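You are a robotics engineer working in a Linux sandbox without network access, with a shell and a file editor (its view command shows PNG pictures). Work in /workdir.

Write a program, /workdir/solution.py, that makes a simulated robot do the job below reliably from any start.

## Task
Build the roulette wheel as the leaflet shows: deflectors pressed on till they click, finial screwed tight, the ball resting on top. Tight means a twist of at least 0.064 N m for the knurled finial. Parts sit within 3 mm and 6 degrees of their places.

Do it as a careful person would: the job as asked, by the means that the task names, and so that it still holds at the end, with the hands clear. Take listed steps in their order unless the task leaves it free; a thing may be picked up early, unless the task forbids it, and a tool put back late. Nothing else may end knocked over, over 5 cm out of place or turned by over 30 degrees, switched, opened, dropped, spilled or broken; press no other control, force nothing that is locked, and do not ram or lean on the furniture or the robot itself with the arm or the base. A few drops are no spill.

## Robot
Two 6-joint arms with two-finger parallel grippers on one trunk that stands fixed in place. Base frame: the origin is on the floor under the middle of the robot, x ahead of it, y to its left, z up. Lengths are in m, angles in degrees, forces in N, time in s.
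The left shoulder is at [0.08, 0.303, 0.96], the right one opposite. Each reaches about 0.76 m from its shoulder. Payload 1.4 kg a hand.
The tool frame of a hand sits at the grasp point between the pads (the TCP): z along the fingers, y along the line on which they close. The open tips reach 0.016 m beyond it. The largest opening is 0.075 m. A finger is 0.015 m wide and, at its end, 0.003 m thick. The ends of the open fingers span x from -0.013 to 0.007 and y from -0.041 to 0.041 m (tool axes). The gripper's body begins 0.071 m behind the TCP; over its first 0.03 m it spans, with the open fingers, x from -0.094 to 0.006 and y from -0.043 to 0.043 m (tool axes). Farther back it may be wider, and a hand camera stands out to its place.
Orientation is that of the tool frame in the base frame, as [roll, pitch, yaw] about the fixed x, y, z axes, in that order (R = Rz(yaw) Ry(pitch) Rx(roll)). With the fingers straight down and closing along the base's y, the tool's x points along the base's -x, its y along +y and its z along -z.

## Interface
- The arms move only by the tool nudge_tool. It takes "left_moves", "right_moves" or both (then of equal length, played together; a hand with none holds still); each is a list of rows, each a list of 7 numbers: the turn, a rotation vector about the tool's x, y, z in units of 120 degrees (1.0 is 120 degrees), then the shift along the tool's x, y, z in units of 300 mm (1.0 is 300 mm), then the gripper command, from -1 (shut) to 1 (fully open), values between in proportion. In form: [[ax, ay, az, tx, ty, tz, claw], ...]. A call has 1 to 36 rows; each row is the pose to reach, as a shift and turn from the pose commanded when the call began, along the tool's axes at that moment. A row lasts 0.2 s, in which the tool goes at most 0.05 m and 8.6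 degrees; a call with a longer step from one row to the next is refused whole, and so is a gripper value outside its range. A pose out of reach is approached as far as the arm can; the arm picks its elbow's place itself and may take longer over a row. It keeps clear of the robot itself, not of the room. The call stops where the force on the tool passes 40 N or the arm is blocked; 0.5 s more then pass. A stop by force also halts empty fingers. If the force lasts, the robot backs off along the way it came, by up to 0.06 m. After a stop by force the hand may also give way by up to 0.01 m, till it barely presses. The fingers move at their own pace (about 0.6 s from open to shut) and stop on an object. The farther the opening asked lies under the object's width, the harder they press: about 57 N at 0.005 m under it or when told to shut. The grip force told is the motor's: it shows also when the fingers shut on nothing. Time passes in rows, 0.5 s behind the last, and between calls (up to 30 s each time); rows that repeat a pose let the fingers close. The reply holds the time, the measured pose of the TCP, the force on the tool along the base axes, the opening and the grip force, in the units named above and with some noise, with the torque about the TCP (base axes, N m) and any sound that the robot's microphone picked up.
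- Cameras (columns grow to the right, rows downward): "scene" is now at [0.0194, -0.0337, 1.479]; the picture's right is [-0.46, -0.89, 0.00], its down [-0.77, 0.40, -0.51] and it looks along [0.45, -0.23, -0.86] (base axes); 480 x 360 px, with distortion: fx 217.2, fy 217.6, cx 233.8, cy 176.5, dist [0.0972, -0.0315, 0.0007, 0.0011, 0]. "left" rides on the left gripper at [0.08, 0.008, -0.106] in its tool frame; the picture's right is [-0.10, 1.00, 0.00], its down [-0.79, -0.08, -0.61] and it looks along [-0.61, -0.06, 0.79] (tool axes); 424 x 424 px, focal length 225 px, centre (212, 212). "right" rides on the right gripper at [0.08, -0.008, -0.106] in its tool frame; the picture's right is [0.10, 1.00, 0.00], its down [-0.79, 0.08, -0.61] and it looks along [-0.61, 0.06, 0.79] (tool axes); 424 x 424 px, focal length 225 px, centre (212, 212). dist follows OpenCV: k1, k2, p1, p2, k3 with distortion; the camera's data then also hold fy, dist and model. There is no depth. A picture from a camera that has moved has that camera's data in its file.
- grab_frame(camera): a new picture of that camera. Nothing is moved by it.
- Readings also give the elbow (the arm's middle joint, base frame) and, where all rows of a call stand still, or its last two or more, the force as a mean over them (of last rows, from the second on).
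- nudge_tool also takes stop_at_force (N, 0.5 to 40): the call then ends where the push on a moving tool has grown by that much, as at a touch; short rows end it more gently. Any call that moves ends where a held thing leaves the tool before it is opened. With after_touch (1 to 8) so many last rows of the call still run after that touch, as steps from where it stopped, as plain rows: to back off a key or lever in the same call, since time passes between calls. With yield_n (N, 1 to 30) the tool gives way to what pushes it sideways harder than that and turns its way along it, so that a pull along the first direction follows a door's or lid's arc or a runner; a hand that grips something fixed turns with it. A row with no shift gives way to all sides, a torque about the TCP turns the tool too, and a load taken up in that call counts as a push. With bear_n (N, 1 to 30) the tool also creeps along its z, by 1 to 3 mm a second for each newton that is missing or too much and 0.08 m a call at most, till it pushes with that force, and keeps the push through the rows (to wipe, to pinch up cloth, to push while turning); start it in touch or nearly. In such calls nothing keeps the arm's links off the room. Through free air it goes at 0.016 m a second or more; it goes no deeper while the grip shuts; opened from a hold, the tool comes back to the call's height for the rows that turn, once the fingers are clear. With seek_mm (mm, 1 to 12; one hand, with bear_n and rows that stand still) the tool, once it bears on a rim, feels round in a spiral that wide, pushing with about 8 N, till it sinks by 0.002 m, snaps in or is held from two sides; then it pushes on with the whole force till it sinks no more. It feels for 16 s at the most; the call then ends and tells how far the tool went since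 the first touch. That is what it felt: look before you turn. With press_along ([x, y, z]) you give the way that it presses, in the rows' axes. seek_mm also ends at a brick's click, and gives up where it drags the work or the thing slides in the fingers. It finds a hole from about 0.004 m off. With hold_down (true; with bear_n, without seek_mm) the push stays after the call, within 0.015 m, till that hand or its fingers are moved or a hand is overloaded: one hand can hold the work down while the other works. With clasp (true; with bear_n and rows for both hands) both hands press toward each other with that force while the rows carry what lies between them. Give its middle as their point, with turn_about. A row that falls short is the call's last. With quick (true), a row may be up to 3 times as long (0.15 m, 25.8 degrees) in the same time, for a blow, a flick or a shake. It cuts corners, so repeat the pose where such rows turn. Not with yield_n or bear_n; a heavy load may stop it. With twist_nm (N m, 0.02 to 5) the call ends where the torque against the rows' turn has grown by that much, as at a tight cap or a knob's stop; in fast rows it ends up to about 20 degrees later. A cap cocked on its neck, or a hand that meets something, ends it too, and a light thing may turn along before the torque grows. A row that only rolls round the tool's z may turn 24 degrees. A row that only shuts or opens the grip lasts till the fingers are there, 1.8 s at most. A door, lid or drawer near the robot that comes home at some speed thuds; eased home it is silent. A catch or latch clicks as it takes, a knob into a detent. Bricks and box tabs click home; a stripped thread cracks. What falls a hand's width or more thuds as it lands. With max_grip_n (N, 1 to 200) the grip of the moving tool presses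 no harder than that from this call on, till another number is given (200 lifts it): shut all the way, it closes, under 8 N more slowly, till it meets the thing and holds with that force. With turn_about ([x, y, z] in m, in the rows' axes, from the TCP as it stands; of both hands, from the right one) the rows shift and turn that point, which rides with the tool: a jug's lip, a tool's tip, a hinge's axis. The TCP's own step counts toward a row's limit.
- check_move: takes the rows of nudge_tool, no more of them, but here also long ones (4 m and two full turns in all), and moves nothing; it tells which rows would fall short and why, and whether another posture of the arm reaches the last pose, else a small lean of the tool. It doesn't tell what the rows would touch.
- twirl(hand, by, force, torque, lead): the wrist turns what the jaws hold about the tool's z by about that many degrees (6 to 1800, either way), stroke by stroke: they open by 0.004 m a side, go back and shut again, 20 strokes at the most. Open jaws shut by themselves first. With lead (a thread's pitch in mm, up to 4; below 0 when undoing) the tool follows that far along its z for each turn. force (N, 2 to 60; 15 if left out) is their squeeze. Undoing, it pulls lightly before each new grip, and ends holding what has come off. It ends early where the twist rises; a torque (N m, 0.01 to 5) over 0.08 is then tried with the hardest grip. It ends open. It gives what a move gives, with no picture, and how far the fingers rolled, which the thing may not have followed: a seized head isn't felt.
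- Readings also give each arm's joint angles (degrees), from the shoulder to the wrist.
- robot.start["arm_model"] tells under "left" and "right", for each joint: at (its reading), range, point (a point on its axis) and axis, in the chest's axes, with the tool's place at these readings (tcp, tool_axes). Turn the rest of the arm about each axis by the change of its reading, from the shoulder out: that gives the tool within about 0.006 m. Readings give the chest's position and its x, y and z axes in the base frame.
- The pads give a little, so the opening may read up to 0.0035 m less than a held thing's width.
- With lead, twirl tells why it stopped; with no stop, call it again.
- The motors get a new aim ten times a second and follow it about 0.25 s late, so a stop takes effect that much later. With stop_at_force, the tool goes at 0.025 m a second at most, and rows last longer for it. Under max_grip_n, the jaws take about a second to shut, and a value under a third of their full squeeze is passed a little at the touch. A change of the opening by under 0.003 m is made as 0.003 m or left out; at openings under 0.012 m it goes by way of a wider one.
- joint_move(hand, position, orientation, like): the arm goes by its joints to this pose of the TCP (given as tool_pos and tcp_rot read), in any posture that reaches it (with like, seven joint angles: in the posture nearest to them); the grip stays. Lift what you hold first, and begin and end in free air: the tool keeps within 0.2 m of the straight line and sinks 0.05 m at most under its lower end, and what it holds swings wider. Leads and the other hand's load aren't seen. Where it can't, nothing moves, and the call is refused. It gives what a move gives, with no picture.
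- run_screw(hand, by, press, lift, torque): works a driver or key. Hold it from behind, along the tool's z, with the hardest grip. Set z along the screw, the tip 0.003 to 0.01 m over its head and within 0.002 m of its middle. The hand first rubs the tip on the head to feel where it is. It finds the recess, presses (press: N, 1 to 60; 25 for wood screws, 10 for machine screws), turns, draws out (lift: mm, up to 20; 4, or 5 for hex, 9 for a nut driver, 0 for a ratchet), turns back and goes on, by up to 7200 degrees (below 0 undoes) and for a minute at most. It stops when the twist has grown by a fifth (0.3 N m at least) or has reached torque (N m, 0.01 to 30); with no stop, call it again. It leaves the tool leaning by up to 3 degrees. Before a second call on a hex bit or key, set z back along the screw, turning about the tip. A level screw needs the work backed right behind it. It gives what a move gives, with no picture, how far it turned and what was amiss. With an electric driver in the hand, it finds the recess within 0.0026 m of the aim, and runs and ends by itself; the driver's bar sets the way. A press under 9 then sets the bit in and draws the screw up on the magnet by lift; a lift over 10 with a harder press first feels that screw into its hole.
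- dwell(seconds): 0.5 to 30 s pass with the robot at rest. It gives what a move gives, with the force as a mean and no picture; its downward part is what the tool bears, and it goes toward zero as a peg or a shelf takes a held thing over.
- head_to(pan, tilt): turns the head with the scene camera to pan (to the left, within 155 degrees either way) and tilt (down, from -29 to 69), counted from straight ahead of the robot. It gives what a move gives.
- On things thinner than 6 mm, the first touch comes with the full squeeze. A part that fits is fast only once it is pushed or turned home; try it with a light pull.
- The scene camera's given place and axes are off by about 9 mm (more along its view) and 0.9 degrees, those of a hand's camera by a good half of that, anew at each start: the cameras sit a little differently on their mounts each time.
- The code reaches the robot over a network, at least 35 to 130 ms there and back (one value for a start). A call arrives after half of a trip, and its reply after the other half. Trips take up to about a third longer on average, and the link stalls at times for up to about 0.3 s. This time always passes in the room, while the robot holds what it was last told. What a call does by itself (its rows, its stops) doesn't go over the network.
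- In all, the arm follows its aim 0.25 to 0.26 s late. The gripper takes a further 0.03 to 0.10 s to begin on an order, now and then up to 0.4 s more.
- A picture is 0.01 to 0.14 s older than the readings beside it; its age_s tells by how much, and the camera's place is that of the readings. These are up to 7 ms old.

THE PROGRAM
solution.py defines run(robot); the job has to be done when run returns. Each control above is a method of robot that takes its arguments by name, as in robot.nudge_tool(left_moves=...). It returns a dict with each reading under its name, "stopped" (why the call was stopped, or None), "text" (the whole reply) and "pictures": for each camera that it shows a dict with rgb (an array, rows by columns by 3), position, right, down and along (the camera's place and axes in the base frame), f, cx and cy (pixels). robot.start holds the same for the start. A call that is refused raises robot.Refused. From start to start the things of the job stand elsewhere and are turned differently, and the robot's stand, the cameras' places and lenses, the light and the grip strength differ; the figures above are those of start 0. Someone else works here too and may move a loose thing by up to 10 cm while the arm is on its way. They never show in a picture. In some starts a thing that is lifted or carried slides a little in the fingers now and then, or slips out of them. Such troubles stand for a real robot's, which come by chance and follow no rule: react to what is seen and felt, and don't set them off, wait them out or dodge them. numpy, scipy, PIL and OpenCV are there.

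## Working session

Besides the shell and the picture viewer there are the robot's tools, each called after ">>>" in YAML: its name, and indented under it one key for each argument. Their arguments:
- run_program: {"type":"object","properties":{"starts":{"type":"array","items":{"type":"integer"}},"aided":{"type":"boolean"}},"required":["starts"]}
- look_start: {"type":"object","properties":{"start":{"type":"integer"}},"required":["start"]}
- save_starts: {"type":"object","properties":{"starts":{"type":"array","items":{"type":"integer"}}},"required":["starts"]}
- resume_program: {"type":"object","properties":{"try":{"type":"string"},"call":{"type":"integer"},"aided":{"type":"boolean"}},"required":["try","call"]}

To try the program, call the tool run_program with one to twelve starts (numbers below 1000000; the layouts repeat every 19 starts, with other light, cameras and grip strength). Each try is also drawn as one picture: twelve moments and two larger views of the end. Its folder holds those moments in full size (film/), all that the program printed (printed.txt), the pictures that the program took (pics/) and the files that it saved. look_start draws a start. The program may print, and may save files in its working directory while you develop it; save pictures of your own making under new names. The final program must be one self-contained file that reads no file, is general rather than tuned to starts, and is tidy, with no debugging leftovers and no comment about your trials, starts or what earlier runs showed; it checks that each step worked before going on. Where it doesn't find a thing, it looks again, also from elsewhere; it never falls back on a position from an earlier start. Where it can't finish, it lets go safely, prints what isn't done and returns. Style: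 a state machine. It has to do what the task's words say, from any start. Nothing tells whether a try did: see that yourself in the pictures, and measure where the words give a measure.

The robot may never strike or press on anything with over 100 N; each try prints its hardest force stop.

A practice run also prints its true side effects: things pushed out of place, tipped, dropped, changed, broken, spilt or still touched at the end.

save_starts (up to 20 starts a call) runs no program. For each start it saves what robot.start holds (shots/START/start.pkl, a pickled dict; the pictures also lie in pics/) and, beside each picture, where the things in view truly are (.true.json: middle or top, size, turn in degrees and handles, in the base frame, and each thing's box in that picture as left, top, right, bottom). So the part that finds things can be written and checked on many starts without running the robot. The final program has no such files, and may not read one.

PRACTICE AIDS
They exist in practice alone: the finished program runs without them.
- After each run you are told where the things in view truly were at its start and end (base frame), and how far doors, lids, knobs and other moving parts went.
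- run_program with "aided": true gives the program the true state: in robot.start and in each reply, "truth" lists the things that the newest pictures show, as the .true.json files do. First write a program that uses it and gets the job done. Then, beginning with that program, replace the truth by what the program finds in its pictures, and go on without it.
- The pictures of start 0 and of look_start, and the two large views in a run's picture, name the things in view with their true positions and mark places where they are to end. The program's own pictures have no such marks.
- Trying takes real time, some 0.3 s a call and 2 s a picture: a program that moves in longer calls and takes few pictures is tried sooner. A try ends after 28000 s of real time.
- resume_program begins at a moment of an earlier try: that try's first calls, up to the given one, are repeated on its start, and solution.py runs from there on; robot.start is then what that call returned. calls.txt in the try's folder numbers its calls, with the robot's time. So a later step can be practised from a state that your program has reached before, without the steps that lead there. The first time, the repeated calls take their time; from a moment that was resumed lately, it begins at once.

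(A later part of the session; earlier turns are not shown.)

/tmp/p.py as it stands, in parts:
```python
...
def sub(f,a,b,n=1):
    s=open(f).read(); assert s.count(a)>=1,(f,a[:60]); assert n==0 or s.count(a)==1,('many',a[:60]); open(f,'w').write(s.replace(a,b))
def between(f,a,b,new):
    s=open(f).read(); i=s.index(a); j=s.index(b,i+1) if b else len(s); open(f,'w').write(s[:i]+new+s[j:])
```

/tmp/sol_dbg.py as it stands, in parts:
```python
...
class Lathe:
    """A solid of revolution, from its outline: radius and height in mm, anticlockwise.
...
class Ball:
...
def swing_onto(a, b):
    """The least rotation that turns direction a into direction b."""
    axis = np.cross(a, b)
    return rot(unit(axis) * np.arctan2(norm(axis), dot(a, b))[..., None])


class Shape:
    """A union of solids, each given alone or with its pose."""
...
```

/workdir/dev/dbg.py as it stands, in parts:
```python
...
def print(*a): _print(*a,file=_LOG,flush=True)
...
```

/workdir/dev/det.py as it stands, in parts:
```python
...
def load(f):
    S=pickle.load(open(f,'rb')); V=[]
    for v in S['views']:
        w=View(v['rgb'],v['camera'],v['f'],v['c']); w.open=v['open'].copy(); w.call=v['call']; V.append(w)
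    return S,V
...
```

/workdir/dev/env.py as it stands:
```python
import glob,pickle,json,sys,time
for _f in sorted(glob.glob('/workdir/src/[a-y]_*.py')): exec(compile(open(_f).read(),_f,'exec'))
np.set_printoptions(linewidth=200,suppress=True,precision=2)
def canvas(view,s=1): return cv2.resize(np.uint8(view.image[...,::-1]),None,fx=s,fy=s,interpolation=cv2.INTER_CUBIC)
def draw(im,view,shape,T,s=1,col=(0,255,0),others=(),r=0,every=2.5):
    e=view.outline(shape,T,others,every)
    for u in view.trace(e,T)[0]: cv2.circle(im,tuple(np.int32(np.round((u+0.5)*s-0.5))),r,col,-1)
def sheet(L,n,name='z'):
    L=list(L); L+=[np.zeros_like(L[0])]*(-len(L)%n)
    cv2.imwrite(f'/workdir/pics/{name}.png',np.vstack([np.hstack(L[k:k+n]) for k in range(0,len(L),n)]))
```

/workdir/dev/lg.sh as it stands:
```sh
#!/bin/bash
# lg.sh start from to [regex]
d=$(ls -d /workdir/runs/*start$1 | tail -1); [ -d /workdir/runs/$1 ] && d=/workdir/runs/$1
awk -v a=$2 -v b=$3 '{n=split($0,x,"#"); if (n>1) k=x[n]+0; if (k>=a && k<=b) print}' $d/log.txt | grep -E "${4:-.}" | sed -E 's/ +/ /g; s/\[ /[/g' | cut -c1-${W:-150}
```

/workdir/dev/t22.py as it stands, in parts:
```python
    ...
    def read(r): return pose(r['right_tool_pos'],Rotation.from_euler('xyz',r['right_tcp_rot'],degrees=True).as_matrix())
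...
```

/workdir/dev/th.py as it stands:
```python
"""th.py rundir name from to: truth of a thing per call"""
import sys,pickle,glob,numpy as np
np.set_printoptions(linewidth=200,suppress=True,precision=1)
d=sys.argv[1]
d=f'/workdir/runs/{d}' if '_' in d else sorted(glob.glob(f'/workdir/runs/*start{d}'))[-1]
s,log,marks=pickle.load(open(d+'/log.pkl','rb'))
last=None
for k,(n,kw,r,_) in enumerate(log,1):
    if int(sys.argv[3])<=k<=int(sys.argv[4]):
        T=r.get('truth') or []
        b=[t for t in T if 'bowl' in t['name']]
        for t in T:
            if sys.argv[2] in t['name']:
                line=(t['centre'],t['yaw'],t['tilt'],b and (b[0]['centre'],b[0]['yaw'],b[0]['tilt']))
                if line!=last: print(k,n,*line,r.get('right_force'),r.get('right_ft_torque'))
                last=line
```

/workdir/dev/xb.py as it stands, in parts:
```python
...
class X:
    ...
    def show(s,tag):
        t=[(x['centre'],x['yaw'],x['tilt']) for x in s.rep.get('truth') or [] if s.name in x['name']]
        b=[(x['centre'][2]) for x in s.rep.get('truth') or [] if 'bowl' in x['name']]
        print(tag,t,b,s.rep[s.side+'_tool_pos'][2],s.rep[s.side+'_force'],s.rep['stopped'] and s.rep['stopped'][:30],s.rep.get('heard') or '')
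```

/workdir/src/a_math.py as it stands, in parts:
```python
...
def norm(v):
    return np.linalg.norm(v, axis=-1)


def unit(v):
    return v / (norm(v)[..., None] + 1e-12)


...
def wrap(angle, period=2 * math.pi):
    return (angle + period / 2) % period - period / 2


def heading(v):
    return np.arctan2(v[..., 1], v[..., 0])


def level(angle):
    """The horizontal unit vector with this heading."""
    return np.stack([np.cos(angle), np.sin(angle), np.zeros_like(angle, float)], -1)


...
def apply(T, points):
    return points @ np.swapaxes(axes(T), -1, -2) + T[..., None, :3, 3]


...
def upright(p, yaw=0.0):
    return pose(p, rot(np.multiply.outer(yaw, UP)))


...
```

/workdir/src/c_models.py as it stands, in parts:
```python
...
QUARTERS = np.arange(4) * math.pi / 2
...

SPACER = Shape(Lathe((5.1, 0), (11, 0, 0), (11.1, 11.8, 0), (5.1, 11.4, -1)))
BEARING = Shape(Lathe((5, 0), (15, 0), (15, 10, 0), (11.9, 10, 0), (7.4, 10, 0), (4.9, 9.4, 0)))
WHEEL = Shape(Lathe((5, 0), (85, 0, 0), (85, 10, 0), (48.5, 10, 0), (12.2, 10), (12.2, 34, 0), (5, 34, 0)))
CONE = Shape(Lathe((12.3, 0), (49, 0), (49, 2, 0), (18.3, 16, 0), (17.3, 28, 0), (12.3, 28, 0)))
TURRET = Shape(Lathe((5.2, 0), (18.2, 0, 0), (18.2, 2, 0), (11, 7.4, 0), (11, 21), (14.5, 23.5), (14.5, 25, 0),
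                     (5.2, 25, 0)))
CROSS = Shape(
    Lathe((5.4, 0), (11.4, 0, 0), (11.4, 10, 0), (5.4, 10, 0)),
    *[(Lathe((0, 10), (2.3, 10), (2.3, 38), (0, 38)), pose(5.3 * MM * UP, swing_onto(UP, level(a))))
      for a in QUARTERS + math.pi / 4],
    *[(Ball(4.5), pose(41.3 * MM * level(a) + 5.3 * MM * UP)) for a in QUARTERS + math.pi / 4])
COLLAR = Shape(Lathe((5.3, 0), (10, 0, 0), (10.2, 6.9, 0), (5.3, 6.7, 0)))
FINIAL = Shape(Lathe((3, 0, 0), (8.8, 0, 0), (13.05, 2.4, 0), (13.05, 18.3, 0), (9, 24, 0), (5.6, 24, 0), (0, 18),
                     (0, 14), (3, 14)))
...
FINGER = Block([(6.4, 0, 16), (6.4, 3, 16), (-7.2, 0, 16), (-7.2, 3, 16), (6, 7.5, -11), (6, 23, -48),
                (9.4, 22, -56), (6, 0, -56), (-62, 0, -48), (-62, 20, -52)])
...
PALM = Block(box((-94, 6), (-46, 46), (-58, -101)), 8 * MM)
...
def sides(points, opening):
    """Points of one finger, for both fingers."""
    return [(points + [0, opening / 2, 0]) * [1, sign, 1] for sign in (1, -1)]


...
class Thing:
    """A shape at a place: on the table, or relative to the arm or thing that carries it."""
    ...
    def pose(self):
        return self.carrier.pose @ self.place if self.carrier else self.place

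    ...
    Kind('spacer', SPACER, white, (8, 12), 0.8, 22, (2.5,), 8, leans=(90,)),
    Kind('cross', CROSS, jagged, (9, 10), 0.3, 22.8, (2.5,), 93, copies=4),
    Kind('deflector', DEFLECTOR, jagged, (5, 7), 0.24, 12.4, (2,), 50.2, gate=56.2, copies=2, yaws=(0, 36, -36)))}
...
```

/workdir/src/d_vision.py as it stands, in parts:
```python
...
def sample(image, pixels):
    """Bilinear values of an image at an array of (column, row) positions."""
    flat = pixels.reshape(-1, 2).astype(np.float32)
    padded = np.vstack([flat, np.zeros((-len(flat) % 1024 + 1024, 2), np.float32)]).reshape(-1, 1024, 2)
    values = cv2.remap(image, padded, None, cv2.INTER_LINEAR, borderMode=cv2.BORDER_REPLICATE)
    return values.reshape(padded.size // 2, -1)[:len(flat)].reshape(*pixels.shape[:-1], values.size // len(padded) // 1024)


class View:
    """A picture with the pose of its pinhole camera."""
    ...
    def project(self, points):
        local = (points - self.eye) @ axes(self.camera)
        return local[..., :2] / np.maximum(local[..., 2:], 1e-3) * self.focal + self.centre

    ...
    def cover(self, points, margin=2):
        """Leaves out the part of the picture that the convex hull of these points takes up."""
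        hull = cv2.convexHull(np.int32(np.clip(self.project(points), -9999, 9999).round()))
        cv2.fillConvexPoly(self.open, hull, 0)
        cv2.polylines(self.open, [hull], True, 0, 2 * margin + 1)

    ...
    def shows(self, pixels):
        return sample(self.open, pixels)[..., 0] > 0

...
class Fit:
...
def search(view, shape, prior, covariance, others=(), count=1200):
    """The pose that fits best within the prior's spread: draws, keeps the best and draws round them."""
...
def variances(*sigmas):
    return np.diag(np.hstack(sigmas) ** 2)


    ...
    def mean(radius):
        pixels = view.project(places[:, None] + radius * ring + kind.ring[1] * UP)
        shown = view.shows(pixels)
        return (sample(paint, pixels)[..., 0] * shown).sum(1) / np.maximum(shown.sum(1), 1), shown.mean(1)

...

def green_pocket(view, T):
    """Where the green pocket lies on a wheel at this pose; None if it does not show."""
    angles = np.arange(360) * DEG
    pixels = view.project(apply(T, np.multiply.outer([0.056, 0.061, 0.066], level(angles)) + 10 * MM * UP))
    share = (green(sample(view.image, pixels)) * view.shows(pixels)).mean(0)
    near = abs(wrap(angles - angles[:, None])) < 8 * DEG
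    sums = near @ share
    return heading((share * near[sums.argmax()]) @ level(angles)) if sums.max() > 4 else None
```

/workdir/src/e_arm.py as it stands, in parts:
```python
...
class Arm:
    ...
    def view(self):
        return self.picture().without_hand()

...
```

```bash
cd /workdir; cat dev/ov.py; W=170 dev/lg.sh 040_start0 405 428 2>/dev/null| head -50
```

```text
"""ov.py run size call[:name][@] ... : overlay sheet; red prior, green found; size>0 zooms on the thing (half width px)"""
exec(open('/workdir/dev/env.py').read())
import os
r=sys.argv[1]; d=sorted(glob.glob(f'/workdir/runs/*_start{r}'))[-1] if r.isdigit() else f'/workdir/runs/{r}'
start,log,marks=pickle.load(open(d+'/log.pkl','rb'))
if os.path.exists(d+'/marks.pkl'): marks=pickle.load(open(d+'/marks.pkl','rb'))
half=int(sys.argv[2]); L=[]; S=400
for a in sys.argv[3:]:
    bare=a.endswith('@'); a=a.rstrip('@'); n,_,name=a.partition(':'); n=int(n)
    while log[n-1][0]!='grab_frame': n-=1
    p=list(log[n-1][2]['pictures'].values())[0]; M=[m for m in marks or [] if m[0]==n and name in m[1]]
    c=np.array([212.,212]); h=212
    if half:
        h=half; c=np.array([218.,180])
        if M:
            v=View(p['rgb'],M[0][2],p['f'],(p['cx']-.5,p['cy']-.5)); sh=BOWL if M[0][1]=='bowl' else KINDS[M[0][1]].shape
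            if M[0][1]!='bowl': c=v.project(apply(M[0][4],sh.centre[None]))[0]
    s=S/2/h; A=np.array([[-s,0,S/2+s*c[0]],[0,-s,S/2+s*c[1]]])
    im=cv2.warpAffine(np.uint8(255*(p['rgb'][...,::-1]/255)**0.8),A,(S,S),flags=cv2.INTER_CUBIC)
    for m in [] if bare else M:
        v=View(p['rgb'],m[2],p['f'],(p['cx']-.5,p['cy']-.5)); sh=BOWL if m[1]=='bowl' else KINDS[m[1]].shape
        for T,col in ((m[3],(0,0,255)),(m[4],(0,255,0))):
            for u in v.trace(v.outline(sh,T),T)[0]@A[:,:2].T+A[:,2]: cv2.circle(im,tuple(np.int32(np.round(u))),1 if s>2 else 0,col,-1)
    cv2.putText(im,f'{n} '+' '.join(f'{m[1][:4]}{m[5]:.2f}' for m in M),(3,15),0,0.5,(0,255,255)); L.append(im)
sheet(L,min(4,len(L)))
lower 11.02 [1.86 -0.22 11.84] [-2.2 0. -0.1] snap None #405
lower -3.16 [1.94 -0.2 -1.13] [-0.2 0. 1.1] snap None #406
STATE VERIFY 5 615.80 cpu 83 #409
see bowl 1.51 134 1.00 [-0.2 -0.59 0.43 -0.05 -0.07 -0.04] #410
height turret 0.89 -1.00 #410
 TRUTH brass turret [0. 0. 81.] yaw 138.0 tilt 0
STATE CHOOSE 4 615.80 cpu 83 #410
carry cross 0.91 right 1.00 seat [0. 0. 0.09] #410
STATE INSPECT 4 615.80 cpu 84 #410
see cross 0.69 180 16.58 [0.76 1.69 -6. -0.07 0.1 0.46] #413
STATE CHOOSE 4 620.00 cpu 84 #413
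carry cross 0.90 right 1.00 seat [0. 0. 0.09] #413
STATE PICK 4 620.00 cpu 84 #413
see cross 0.66 201 11.25 [1.45 0.44 -3.41 -0.21 0.02 0.08] #416
settled [1.4 0.45 1.3 -0. -0.2 0.2 ] #417
see cross 0.63 218 7.56 [1.08 0.07 -0.94 -0.28 -0.41 0.47] #418
settled [0.2 -0.29 0.3 -0.14 -0.05 -0.25] #419
see cross 0.58 228 4.71 [0.49 -0.18 -1.02 -0.2 -0.27 0.24] #420
settled [-0.43 -0.32 -0.07 -0.04 0.16 -0. ] #421
see cross 0.55 237 2.29 [0.19 -0.15 0.22 -0.16 -0.28 0.08] #422
gripped 21.20 56.80 [-0.81 0.4 0.34 -0.04 -0.3 -0.01] #423
STATE FIT 4 632.60 cpu 85 #424
held 0.69 144 [-3.04 0.39 -0.8 -0.02 1.74 0.04] #428
see bowl 1.33 136 3.18 [-0.49 -0.56 1.19 0.01 -0.1 -0.17] #428
```

```bash
cd /workdir; python3 dev/ov.py 040_start0 100 422:cross 422:cross@ 428:cross 428:cross@ 439:cross 439:cross@ 450:cross 450:cross@; python3 dev/th.py 040_start0 cross 405 430; python3 - <<'E'
import pickle
s,log,m=pickle.load(open('/workdir/runs/040_start0/log.pkl','rb'))
for k in range(420,430): 
    r=log[k][2]; print(k+1,log[k][0],r.get('right_tool_pos'),r.get('right_gripper_width'),r.get('right_gripper_force'))
E
```

```text
405 nudge_tool [0.44, -0.15, 0.74] 177.0 0 ([0.434, -0.383, 0.797], -90.0, 0) [-2.2, 0.0, -0.1] [0.03, 0.04, 0.02]
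423 nudge_tool [0.442, -0.151, 0.741] 177.0 1 ([0.434, -0.383, 0.797], -90.0, 0) [0.5, 0.4, 0.7] [0.01, -0.03, 0.02]
424 nudge_tool [0.442, -0.151, 0.777] 177.0 1 ([0.434, -0.383, 0.797], -90.0, 0) [3.6, 0.7, -1.3] [0.01, 0.01, -0.03]
425 nudge_tool [0.441, -0.151, 0.804] 177.0 2 ([0.434, -0.383, 0.797], -90.0, 0) [-0.6, -0.3, -1.7] [-0.03, -0.01, 0.02]
426 nudge_tool [0.435, -0.378, 0.918] -179.0 2 ([0.434, -0.383, 0.797], -90.0, 0) [-0.5, -0.4, -1.3] [-0.01, -0.01, 0.02]
427 nudge_tool [0.437, -0.381, 0.895] -179.0 1 ([0.434, -0.383, 0.797], -90.0, 0) [1.6, -0.4, 0.0] [-0.05, 0.01, 0.0]
428 grab_frame [0.437, -0.381, 0.894] -179.0 1 ([0.434, -0.383, 0.797], -90.0, 0) None None
429 nudge_tool [0.431, -0.384, 0.878] -180.0 1 ([0.434, -0.383, 0.797], -90.0, 0) [2.3, -1.3, 0.4] [-0.01, 0.01, 0.01]
430 grab_frame [0.43, -0.384, 0.878] -180.0 1 ([0.434, -0.383, 0.797], -90.0, 0) None None
421 nudge_tool [0.4404, -0.1481, 0.7508] 0.038 0.1
422 grab_frame None None None
423 nudge_tool [0.4402, -0.1481, 0.7513] 0.0212 56.8
424 nudge_tool [0.4401, -0.1482, 0.789] 0.0212 57.5
425 nudge_tool [0.4383, -0.148, 0.8156] 0.0212 56.3
426 nudge_tool [0.4344, -0.3804, 0.9296] 0.0212 57.1
427 nudge_tool [0.4357, -0.3838, 0.9066] 0.0212 57.5
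428 grab_frame None None None
429 nudge_tool [0.4297, -0.3858, 0.8896] 0.0212 56.6
430 grab_frame None None None
```

View /workdir/pics/z.png

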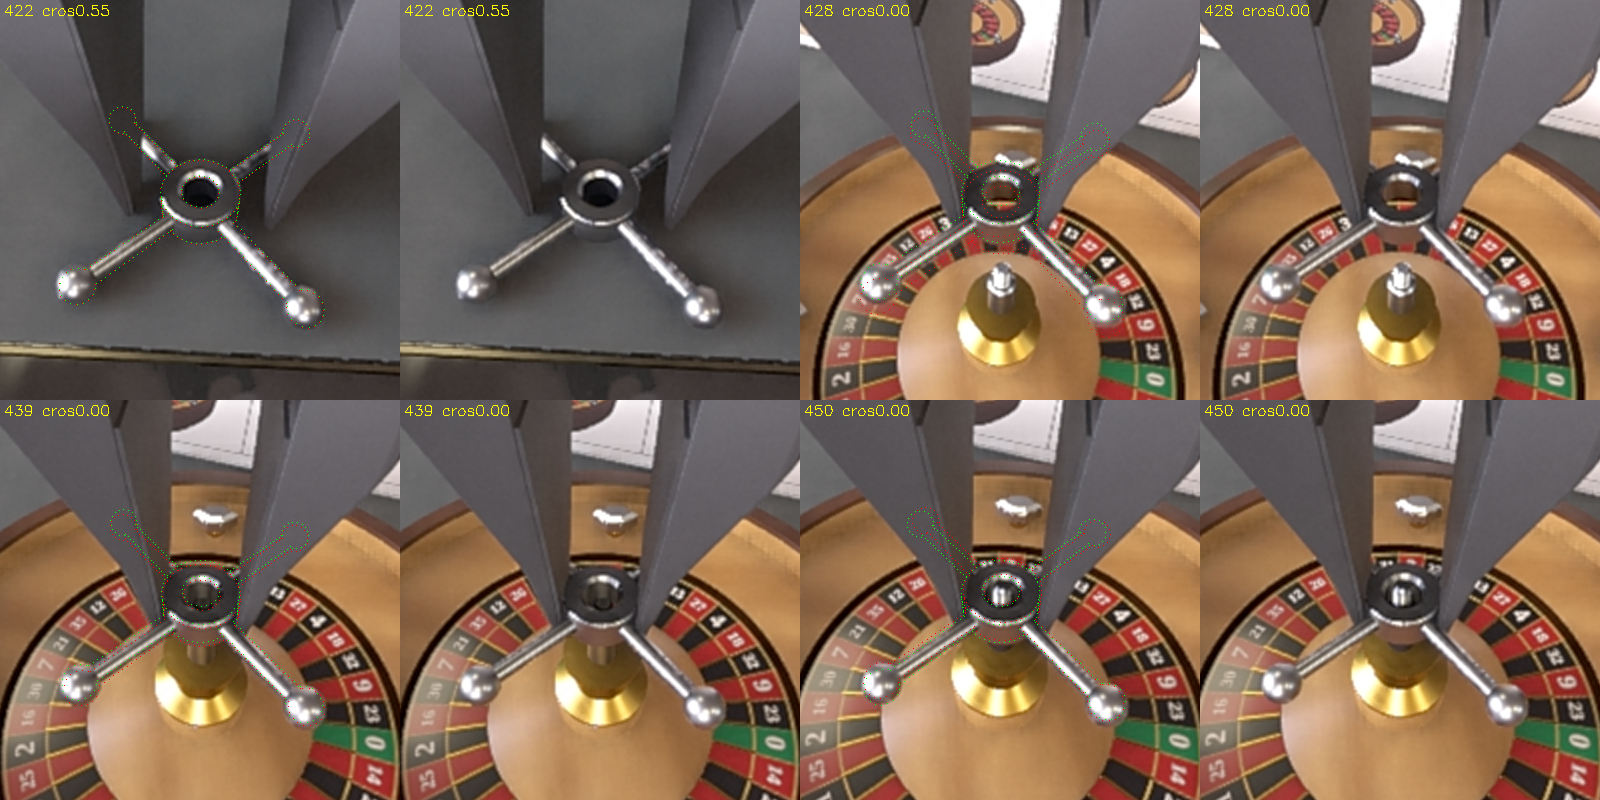

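```bash
cd /workdir; python3 - <<'E'
import glob,json,collections,numpy as np
S=collections.defaultdict(set)
for f in glob.glob('shots/*/pics/*.true.json'):
    d=json.load(open(f))
    L=d if isinstance(d,list) else d.get('things',d)
    for t in L:
        S[t['name']].add(tuple(t.get('size',[])))
for k,v in S.items(): print(k,list(v)[:4],len(v))
E
python3 - <<'E'
import glob,re,collections,numpy as np
np.set_printoptions(linewidth=200,suppress=True,precision=1)
R=collections.defaultdict(list)
for f in sorted(glob.glob('/workdir/runs/0[34]*/log.txt')):
    st=None;first=False
    for l in open(f):
        w=l.split()
        if not w: continue
        if w[0]=='STATE': st=w[1]; first=True
        if w[0]=='see' and st in('INSPECT','PICK') and w[1]!='bowl' and first:
            first=False
            v=[float(x) for x in re.search(r'\[(.*)\]',l).group(1).split()]
            R[w[1],st].append(v[2])
for k,v in sorted(R.items()): print(k,len(v),round(np.median(v),1),round(np.std(v),1),np.array(v)[-12:])
E
```

```text
roulette bowl [(0.278, 0.278, 0.124)] 1
white spacer [(0.022, 0.022, 0.012)] 1
numbered wheel [(0.17, 0.17, 0.034)] 1
wooden cone [(0.098, 0.098, 0.028)] 1
brass turret [(0.036, 0.036, 0.025)] 1
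cross handle [(0.071, 0.071, 0.011)] 1
red collar [(0.02, 0.02, 0.007)] 1
roulette ball [(0.016, 0.016, 0.016)] 1
knurled finial [(0.026, 0.026, 0.024)] 1
diamond deflector [(0.025, 0.012, 0.01)] 1
ball stand [(0.032, 0.032, 0.012)] 1
roulette leaflet [(0.42, 0.193, 0.265)] 1
brown chip carrier [(0.166, 0.11, 0.271)] 1
ball bearing [(0.03, 0.03, 0.01)] 1
price card [(0.07, 0.032, 0.04)] 1
card case [(0.13, 0.08, 0.07)] 1
('ball', 'INSPECT') 4 1.5 0.6 [2.  1.1 0.6 1.9]
('ball', 'PICK') 4 1.5 0.7 [1.8 2.3 0.4 1.1]
('bearing', 'INSPECT') 13 2.6 1.1 [2.6 1.6 2.8 4.  2.  3.2 4.6 4.8 3.4 1.8 1.  2.4]
('bearing', 'PICK') 13 2.3 0.7 [2.9 1.6 1.1 3.1 1.9 2.4 2.4 2.6 2.  2.3 0.8 1.8]
('collar', 'INSPECT') 6 -1.2 0.9 [ 0.5 -2.4 -1.  -1.5 -0.9 -1.4]
('collar', 'PICK') 6 -2.0 1.2 [ 0.3 -2.7 -2.9 -2.8 -0.7 -1.3]
('cone', 'INSPECT') 17 1.0 0.7 [ 1.8  0.5  0.5 -0.1  1.   1.1  1.2 -0.3  1.4  0.   0.5  1.3]
('cone', 'PICK') 16 0.4 0.7 [ 0.   2.5  0.2  1.4  0.1  0.3  1.1  1.6  0.5  0.4 -0.2  1.3]
('cross', 'INSPECT') 9 -4.1 2.5 [ 2.2 -4.1 -4.8 -2.6 -3.8 -3.1 -6.9 -6.  -6. ]
('cross', 'PICK') 7 -1.6 0.9 [-3.4 -1.4 -1.5 -1.6 -1.9 -1.2 -3.4]
('deflector', 'INSPECT') 190 0.0 3.1 [-0.5  0.1 -3.3  0.9 -1.5 -0.1  0.8  0.7  2.6 -0.4 -1.   0.5]
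('deflector', 'PICK') 161 0.9 2.3 [ 1.2  0.1  1.5  0.6  0.7  0.1  1.   0.6  2.3  2.4 -2.  -1.8]
('finial', 'INSPECT') 14 -4.1 4.4 [ -0.1  -5.   -5.4  -5.3   0.1   3.2  -3.2   1.2 -10.1 -10.9  -9.   -9.5]
('finial', 'PICK') 7 0.4 3.0 [ 0.4 -3.1  0.8 -4.3 -3.6  2.2  4. ]
('spacer', 'INSPECT') 16 2.0 1.7 [ 2.6  2.8 -0.2  1.6  0.2  3.7  5.2  2.8  0.8  2.1 -0.2  0.3]
('spacer', 'PICK') 15 1.8 1.9 [ 2.9  2.   2.6  0.   2.2  0.1  2.3  3.5  2.7  0.5 -4.4  0.5]
('turret', 'INSPECT') 25 -0.3 2.1 [ 0.9 -3.3 -4.  -3.7 -1.1  1.1 -6.6 -4.3 -2.4 -1.7 -2.8 -2.8]
('turret', 'PICK') 25 -3.4 2.3 [-3.6 -3.  -0.9 -3.4 -1.4 -1.3  5.1 -8.8 -1.  -0.2 -1.8 -2.2]
('wheel', 'INSPECT') 10 -0.8 0.6 [ 0.1 -2.  -0.1 -0.8 -0.3 -1.3 -1.2  0.  -0.8 -1.2]
('wheel', 'PICK') 10 -0.2 0.3 [ 0.1 -0.9  0.1 -0.2  0.3 -0.4 -0.4 -0.1 -0.4 -0.2]
```

```bash
cd /workdir; cat dev/env.py; cat dev/p.py; cat > dev/t36.py <<'E'
exec(open('/workdir/dev/env.py').read())
import collections
# views of the seated cross, with the bowl's pose from the same view
V=[]
for f in sorted(glob.glob('/workdir/runs/0[234]*/log.pkl')):
    try: start,log,marks=pickle.load(open(f,'rb'))
    except Exception: continue
    for m in marks or []:
        if m[1]!='bowl' or m[5]<1.2 or not m[0]: continue
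        r=log[m[0]-1][2]; T=r.get('truth') or []
        if 'pictures' not in r: continue
        b=[t for t in T if 'bowl' in t['name']]; c=[t for t in T if 'cross' in t['name']]
        if b and c and abs(c[0]['centre'][2]-0.834)<0.0015 and norm(np.subtract(b[0]['centre'],c[0]['centre'])[:2])<0.002:
            p=list(r['pictures'].values())[0]
            V.append((p,m[2],m[4],(c[0]['yaw']-b[0]['yaw'])*DEG,f[14:25],m[0]))
print(len(V),collections.Counter(v[4] for v in V))
pickle.dump(V,open('/tmp/crossviews.pkl','wb'))
E
python3 dev/t36.py
```

```text
import glob,pickle,json,sys,time
for _f in sorted(glob.glob('/workdir/src/[a-y]_*.py')): exec(compile(open(_f).read(),_f,'exec'))
np.set_printoptions(linewidth=200,suppress=True,precision=2)
def canvas(view,s=1): return cv2.resize(np.uint8(view.image[...,::-1]),None,fx=s,fy=s,interpolation=cv2.INTER_CUBIC)
def draw(im,view,shape,T,s=1,col=(0,255,0),others=(),r=0,every=2.5):
    e=view.outline(shape,T,others,every)
    for u in view.trace(e,T)[0]: cv2.circle(im,tuple(np.int32(np.round((u+0.5)*s-0.5))),r,col,-1)
def sheet(L,n,name='z'):
    L=list(L); L+=[np.zeros_like(L[0])]*(-len(L)%n)
    cv2.imwrite(f'/workdir/pics/{name}.png',np.vstack([np.hstack(L[k:k+n]) for k in range(0,len(L),n)]))
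import re
def sub(f,a,b,n=1):
    s=open(f).read(); assert s.count(a)>=1,(f,a[:60]); assert n==0 or s.count(a)==1,('many',a[:60]); open(f,'w').write(s.replace(a,b))
def between(f,a,b,new):
    s=open(f).read(); i=s.index(a); j=s.index(b,i+1) if b else len(s); open(f,'w').write(s[:i]+new+s[j:])
67 Counter({'040_start0/': 31, '036_start14': 14, '036_start15': 12, '036_start5/': 10})
```

```bash
cd /workdir; cat > dev/t37.py <<'E'
exec(open('/workdir/dev/env.py').read())
V=pickle.load(open('/tmp/crossviews.pkl','rb'))
def cross(L,r,hub,rod,zc=5.3,bore=5.4,top=10):
    return Shape(Lathe((bore, 0), (hub, 0, 0), (hub, top, 0), (bore, top, 0)),
    *[(Lathe((0, 10), (rod, 10), (rod, L-3), (0, L-3)), pose(zc * MM * UP, swing_onto(UP, level(a)))) for a in QUARTERS + math.pi / 4],
    *[(Ball(r), pose(L * MM * level(a) + zc * MM * UP)) for a in QUARTERS + math.pi / 4])
views=[]
for p,cam,B,yaw,d,k in V[::2]:
    v=View(p['rgb'],cam,p['f'],(p['cx']-.5,p['cy']-.5))
    T=B@upright((0,0,0.0935),yaw)
    if norm(v.eye-pos(T))<0.33: views.append((v,T,d,k))
print(len(views))
for par in [(41.3,4.5,11.4,2.3),(40,4.5,11.4,2.3),(40,4.5,11,2.3),(40,5,11,2.3),(40,5,11,2.5),(40.5,4.5,11,2.3),(40,4,11,2.3),(40,4.5,11,2.0),(39,4.5,11,2.3)]:
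    sh=cross(*par); R=[]
    for v,T,d,k in views:
        f=fit([(v,sh)],T,T,variances([8*MM]*3,[.3*DEG,.3*DEG,5*DEG]),(3,2.5,1.5,1.5))
        ray=pos(T)-v.eye; s=gap(f.pose,T)[:3]
        R.append((s@unit(ray)/MM, (s-unit(ray)*(s@unit(ray)))[2]/MM, f.score, norm(ray)))
    R=np.array(R); R=R[R[:,2]>0.4]
    print(par,len(R),np.median(R,0),R.std(0))
E
python3 dev/t37.py
```

```text
34
(41.3, 4.5, 11.4, 2.3) 28 [3.18 0.39 0.61 0.19] [2.98 0.37 0.08 0.03]
(40, 4.5, 11.4, 2.3) 28 [0.66 0.41 0.63 0.19] [3.59 0.38 0.09 0.03]
(40, 4.5, 11, 2.3) 28 [-1.18  0.37  0.62  0.19] [3.13 0.38 0.09 0.03]
(40, 5, 11, 2.3) 28 [-0.58  0.36  0.62  0.19] [1.1  0.39 0.1  0.03]
(40, 5, 11, 2.5) 28 [0.03 0.35 0.61 0.19] [1.47 0.18 0.09 0.03]
(40.5, 4.5, 11, 2.3) 28 [0.02 0.35 0.61 0.19] [3.47 0.62 0.09 0.03]
(40, 4, 11, 2.3) 28 [-1.54  0.38  0.61  0.19] [2.88 0.31 0.09 0.03]
(40, 4.5, 11, 2.0) 28 [-1.23  0.26  0.61  0.19] [3.38 0.54 0.1  0.03]
(39, 4.5, 11, 2.3) 28 [-3.36  0.36  0.62  0.19] [4.27 0.32 0.08 0.03]
```

```bash
cd /workdir; cat > dev/t38.py <<'E'
exec(open('/workdir/dev/env.py').read())
import collections
Z=dict(spacer=.749,bearing=.760,wheel=.782,cone=.789,turret=.816,cross=.834,collar=.843,finial=.860,ball=.878)
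N=dict(spacer='spacer',bearing='bearing',wheel='numbered',cone='cone',turret='turret',cross='cross',collar='collar',finial='finial',ball='roulette ball')
V=collections.defaultdict(list)
for f in sorted(glob.glob('/workdir/runs/0[234]*/log.pkl')):
    try: start,log,marks=pickle.load(open(f,'rb'))
    except Exception: continue
    seen=set()
    for m in marks or []:
        if m[1]!='bowl' or m[5]<1.2 or not m[0] or m[0] in seen: continue
        seen.add(m[0])
        r=log[m[0]-1][2]; T=r.get('truth') or []
        if 'pictures' not in r: continue
        b=[t for t in T if 'bowl' in t['name']]
        if not b: continue
        near=[(n,t) for n in Z for t in T if N[n] in t['name'] and norm(np.subtract(b[0]['centre'],t['centre'])[:2])<0.02]
        if not near: continue
        n,t=near[-1]
        if abs(t['centre'][2]-Z[n])<0.0011 and norm(pos(m[2])-t['centre'])<0.3:
            V[n].append((list(r['pictures'].values())[0],m[2],m[4],(t['yaw']-b[0]['yaw'])*DEG,f[14:25],m[0]))
print({k:len(v) for k,v in V.items()})
pickle.dump(dict(V),open('/tmp/seatviews.pkl','wb'))
E
python3 dev/t38.py; cat > dev/t39.py <<'E'
exec(open('/workdir/dev/env.py').read())
V=pickle.load(open('/tmp/seatviews.pkl','rb'))
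def test(name,sh=None,tag=''):
    k=KINDS[name]; sh=sh or k.shape; R=[]
    for p,cam,B,yaw,d,c in V[name][::max(1,len(V[name])//40)]:
        v=View(p['rgb'],cam,p['f'],(p['cx']-.5,p['cy']-.5)); T=B@upright((0,0,k.seat),yaw)
        f=fit([(v,sh)],T,T,variances([8*MM]*3,[.3*DEG,.3*DEG,5*DEG]),(3,2.5,1.5,1.5),[Thing(BOWL,B)])
        ray=pos(T)-v.eye; s=gap(f.pose,T)[:3]; up=unit(UP-unit(ray)*(UP@unit(ray)))
        R.append((s@unit(ray)/MM, s@up/MM, f.score, norm(ray)))
    R=np.array(R); R=R[R[:,2]>0.4]
    print(name,tag,len(R),'depth,up,score,dist',np.median(R,0),'mad',1.5*np.median(abs(R-np.median(R,0)),0))
if __name__=='__main__':
  for n in V: test(n)
E
python3 dev/t39.py
```

```text
{'spacer': 25, 'bearing': 4, 'wheel': 3, 'cone': 4, 'turret': 11, 'cross': 30, 'collar': 2, 'finial': 1, 'ball': 1}
spacer  20 depth,up,score,dist [-2.74  0.21  1.26  0.26] mad [2.5  0.13 0.05 0.01]
bearing  4 depth,up,score,dist [-3.98 -0.35  0.91  0.25] mad [0.91 0.3  0.14 0.01]
wheel  3 depth,up,score,dist [ 0.27 -0.08  0.89  0.25] mad [0.27 0.27 0.01 0.  ]
cone  4 depth,up,score,dist [-1.15  0.17  1.08  0.24] mad [0.44 0.36 0.08 0.02]
turret  9 depth,up,score,dist [2.85 0.75 0.82 0.21] mad [2.18 0.15 0.18 0.01]
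cross  23 depth,up,score,dist [3.13 1.   0.65 0.18] mad [1.03 0.18 0.04 0.03]
collar  2 depth,up,score,dist [4.89 0.24 0.59 0.17] mad [2.77 0.29 0.03 0.  ]
finial  1 depth,up,score,dist [2.95 0.56 0.59 0.2 ] mad [0. 0. 0. 0.]
ball  1 depth,up,score,dist [-1.78  0.36  1.15  0.17] mad [0. 0. 0. 0.]
```

```bash
cd /workdir; cat > dev/t40.py <<'E'
__name__='x'
exec(open('/workdir/dev/t39.py').read())
for a,b,c in [(18.2,11,14.5),(18,11,14),(18,10.8,14.3),(18,11,14.3),(18,10.7,14.2)]:
    test('turret',Shape(Lathe((5.2, 0), (a, 0, 0), (a, 2, 0), (b, 7.4, 0), (b, 21), (c, 23.5), (c, 25, 0), (5.2, 25, 0))),(a,b,c))
for a,b,h in [(10,10.2,6.9),(10,10,7),(9.9,9.9,7)]:
    test('collar',Shape(Lathe((5.3, 0), (a, 0, 0), (b, h, 0), (5.3, h, 0))),(a,b,h))
for a in (15,15.2,15.3):
    test('bearing',Shape(Lathe((5, 0), (a, 0), (a, 10, 0), (11.9, 10, 0), (7.4, 10, 0), (4.9, 9.4, 0))),a)
for a in (11.1,11.2,11.3):
    test('spacer',Shape(Lathe((5.1, 0), (a-.1, 0, 0), (a, 11.8, 0), (5.1, 11.4, -1))),a)
def cross(L,r,hub,rod,zc=5.3,bore=5.4,top=10):
    return Shape(Lathe((bore, 0), (hub, 0, 0), (hub, top, 0), (bore, top, 0)),
    *[(Lathe((0, 10), (rod, 10), (rod, L-3), (0, L-3)), pose(zc * MM * UP, swing_onto(UP, level(a)))) for a in QUARTERS + math.pi / 4],
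    *[(Ball(r), pose(L * MM * level(a) + zc * MM * UP)) for a in QUARTERS + math.pi / 4])
for par in [(40,5,11,2.5),(40,5,11,2.5,5.5,5.4,11),(40,5,11,2.5,6,5.4,11),(40,5,11,2.5,5.5,5.4,10.5),(40,5,11.2,2.5,6,5.4,10.5),(40,5,11.2,2.5,5.5,5.8,11)]: test('cross',cross(*par),par)
E
python3 dev/t40.py
```

```text
turret (18.2, 11, 14.5) 9 depth,up,score,dist [2.85 0.75 0.82 0.21] mad [2.18 0.15 0.18 0.01]
turret (18, 11, 14) 9 depth,up,score,dist [1.34 0.67 0.79 0.21] mad [0.44 0.16 0.12 0.01]
turret (18, 10.8, 14.3) 9 depth,up,score,dist [1.6  0.62 0.82 0.21] mad [1.07 0.17 0.17 0.01]
turret (18, 11, 14.3) 9 depth,up,score,dist [1.77 0.73 0.82 0.21] mad [1.76 0.09 0.17 0.01]
turret (18, 10.7, 14.2) 9 depth,up,score,dist [1.6  0.61 0.8  0.21] mad [0.48 0.16 0.12 0.01]
collar (10, 10.2, 6.9) 2 depth,up,score,dist [4.85 0.25 0.58 0.17] mad [2.39 0.26 0.04 0.  ]
collar (10, 10, 7) 2 depth,up,score,dist [3.76 0.4  0.57 0.17] mad [2.98 0.24 0.   0.  ]
collar (9.9, 9.9, 7) 2 depth,up,score,dist [2.38 0.46 0.59 0.17] mad [2.85 0.29 0.03 0.  ]
bearing 15 4 depth,up,score,dist [-3.98 -0.35  0.91  0.25] mad [0.91 0.3  0.14 0.01]
bearing 15.2 4 depth,up,score,dist [-1.79 -0.27  0.93  0.25] mad [1.05 0.32 0.13 0.01]
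bearing 15.3 4 depth,up,score,dist [-0.82 -0.22  0.92  0.25] mad [1.02 0.34 0.14 0.01]
spacer 11.1 20 depth,up,score,dist [-2.74  0.21  1.26  0.26] mad [2.5  0.13 0.05 0.01]
spacer 11.2 20 depth,up,score,dist [-1.07  0.24  1.26  0.26] mad [2.16 0.19 0.05 0.01]
spacer 11.3 20 depth,up,score,dist [0.66 0.3  1.27 0.26] mad [2.24 0.15 0.06 0.01]
cross (40, 5, 11, 2.5) 23 depth,up,score,dist [0.13 0.88 0.67 0.18] mad [0.75 0.13 0.07 0.03]
cross (40, 5, 11, 2.5, 5.5, 5.4, 11) 23 depth,up,score,dist [0.65 0.73 0.66 0.18] mad [0.33 0.17 0.06 0.03]
cross (40, 5, 11, 2.5, 6, 5.4, 11) 23 depth,up,score,dist [0.95 0.58 0.67 0.18] mad [0.77 0.12 0.06 0.03]
cross (40, 5, 11, 2.5, 5.5, 5.4, 10.5) 23 depth,up,score,dist [0.43 0.78 0.67 0.18] mad [0.38 0.12 0.07 0.03]
cross (40, 5, 11.2, 2.5, 6, 5.4, 10.5) 23 depth,up,score,dist [1.15 0.6  0.67 0.18] mad [0.54 0.09 0.06 0.03]
cross (40, 5, 11.2, 2.5, 5.5, 5.8, 11) 23 depth,up,score,dist [0.92 0.73 0.66 0.18] mad [0.49 0.16 0.07 0.03]
```

```bash
cd /workdir; mkdir -p dev/bak/s041; cp src/*.py dev/bak/s041/; python3 - <<'E'
exec(open('dev/p.py').read())
f='src/c_models.py'
sub(f,"SPACER = Shape(Lathe((5.1, 0), (11, 0, 0), (11.1, 11.8, 0),","SPACER = Shape(Lathe((5.1, 0), (11.1, 0, 0), (11.2, 11.8, 0),")
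sub(f,"(5, 0), (15, 0), (15, 10, 0),","(5, 0), (15.2, 0), (15.2, 10, 0),")
sub(f,"(18.2, 0, 0), (18.2, 2, 0), (11, 7.4, 0), (11, 21), (14.5, 23.5), (14.5, 25, 0),","(18, 0, 0), (18, 2, 0), (10.7, 7.4, 0), (10.7, 21), (14.2, 23.5), (14.2, 25, 0),")
between(f,"CROSS = Shape(","FINIAL =","""CROSS = Shape(
    Lathe((5.4, 0), (11, 0, 0), (11, 11, 0), (5.4, 11, 0)),
    *[(Lathe((0, 10), (2.5, 10), (2.5, 37), (0, 37)), pose(5.5 * MM * UP, swing_onto(UP, level(a))))
      for a in QUARTERS + math.pi / 4],
    *[(Ball(5), pose(40 * MM * level(a) + 5.5 * MM * UP)) for a in QUARTERS + math.pi / 4])
COLLAR = Shape(Lathe((5.3, 0), (9.9, 0, 0), (10, 6.9, 0), (5.3, 6.7, 0)))
""")
sub(f,"0.3, 22.8,","0.3, 22.2,")
f='src/d_vision.py'
between(f,"def green_pocket(",None,'''def pockets(view, T, paint):
    """Angles round a wheel at this pose, and how much of a colour its pockets show there; NaN where hidden."""
    angles = np.arange(360) * DEG
    pixels = view.project(apply(T, np.multiply.outer([0.056, 0.061, 0.066], level(angles)) + 10 * MM * UP))
    return angles, np.where(view.shows(pixels), paint(sample(view.image, pixels)), np.nan).mean(0)


def green_pocket(view, T):
    """Where the green pocket lies on a wheel at this pose; None if it does not show."""
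    angles, share = np.nan_to_num(pockets(view, T, green))
    near = abs(wrap(angles - angles[:, None])) < 8 * DEG
    sums = near @ share
    return heading((share * near[sums.argmax()]) @ level(angles)) if sums.max() > 4 else None


def wheel_turn(view, T):
    """How far a wheel is turned from this pose.  Without the green pocket, the red ones tell a small turn."""
    turn = green_pocket(view, T) or 0.0
    angles, share = pockets(view, T @ upright((0, 0, 0), turn), red)
    shown = np.isfinite(share)
    if shown.sum() < 40:
        return turn
    return turn + np.angle((share[shown] - share[shown].mean()) @ np.exp(18.5j * angles[shown])) / 18.5
''')
E
cat > dev/t41.py <<'E'
exec(open('/workdir/dev/env.py').read())
for f in sorted(glob.glob('/workdir/runs/0[34]*/log.pkl'))[-40:]:
    try: start,log,marks=pickle.load(open(f,'rb'))
    except Exception: continue
    out=[]
    for m in marks or []:
        if m[1]!='wheel' or not m[0]: continue
        r=log[m[0]-1][2]; T=[t for t in r.get('truth') or [] if 'numbered' in t['name']]
        if not T or 'pictures' not in r or norm(pos(m[2])-pos(m[4]))>0.25: continue
        p=list(r['pictures'].values())[0]; v=View(p['rgb'],m[2],p['f'],(p['cx']-.5,p['cy']-.5))
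        side=list(r['pictures'])[0]
        op=[x[2][side+'_gripper_width'] for x in log[:m[0]] if side+'_gripper_width' in x[2]][-1]
        hand=m[2]@inv(pose([0.08,-0.008 if side=='right' else 0.008,-0.106],np.array([[.1,1,0],[-.79,.08,-.61],[-.61,.06,.79]]).T if side=='right' else np.array([[-.1,1,0],[-.79,-.08,-.61],[-.61,-.06,.79]]).T))
        for c in sides(FINGER.corners,op)+[PALM.corners]: v.cover(apply(hand,c),6)
        y=heading(m[4][:,0]); g=green_pocket(v,m[4]); w=wheel_turn(v,m[4]); t=T[0]['yaw']*DEG
        out.append(f"{m[0]}{'h' if m[5]==0 else ''}:{wrap(y-t)/DEG:.0f}/{'-' if g is None else round(wrap(y+g-t)/DEG,1)}/{wrap(y+w-t)/DEG:.1f}")
    if any('h' in o for o in out): print(f[14:25],' '.join(out[-9:]))
E
python3 dev/t41.py
```

```text
036_start0/ 344:0/0.6/-0.3 346:1/0.9/-0.2 348:1/1.0/-0.3 352:1/1.2/-0.2 358h:7/0.9/0.4
036_start11 372:0/0.9/-0.4 374:1/0.9/-0.6 376:1/1.4/-0.5 378:1/1.4/-0.5 383h:2/1.5/-0.0
036_start14 359:0/0.8/-0.7 361:1/0.7/-0.8 367h:0/0.9/-0.7 370h:-0/0.7/-1.0 374h:-0/0.2/-1.3 483:2/-/0.6 493:2/-/0.2 497:2/-/-0.1 501:2/0.5/0.6
036_start15 289:1/1.6/0.2 291:2/1.7/0.2 293:2/2.0/0.3 296:2/1.8/0.2 301h:1/1.9/0.3 303h:1/2.1/0.2 309h:0/2.4/0.4 511:-2/-/-1.2 513:-2/-/-1.6
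036_start5/ 388:0/-0.6/-1.1 391:-1/-0.5/-1.0 394:-1/-/-1.1 399:-0/-/-0.9 405h:-1/-/-1.3 408h:-0/-/-0.8 412h:-0/-/-1.2 749:-3/-/-10.4 782:-3/-/5.5
040_start0/ 308:0/0.4/-0.6 310:0/0.5/-0.7 312:1/0.7/-0.7 314:1/0.8/-0.7 320h:7/1.0/-0.8 322h:7/1.5/-0.3 325h:7/1.4/-0.1 326h:7/1.7/0.0
```

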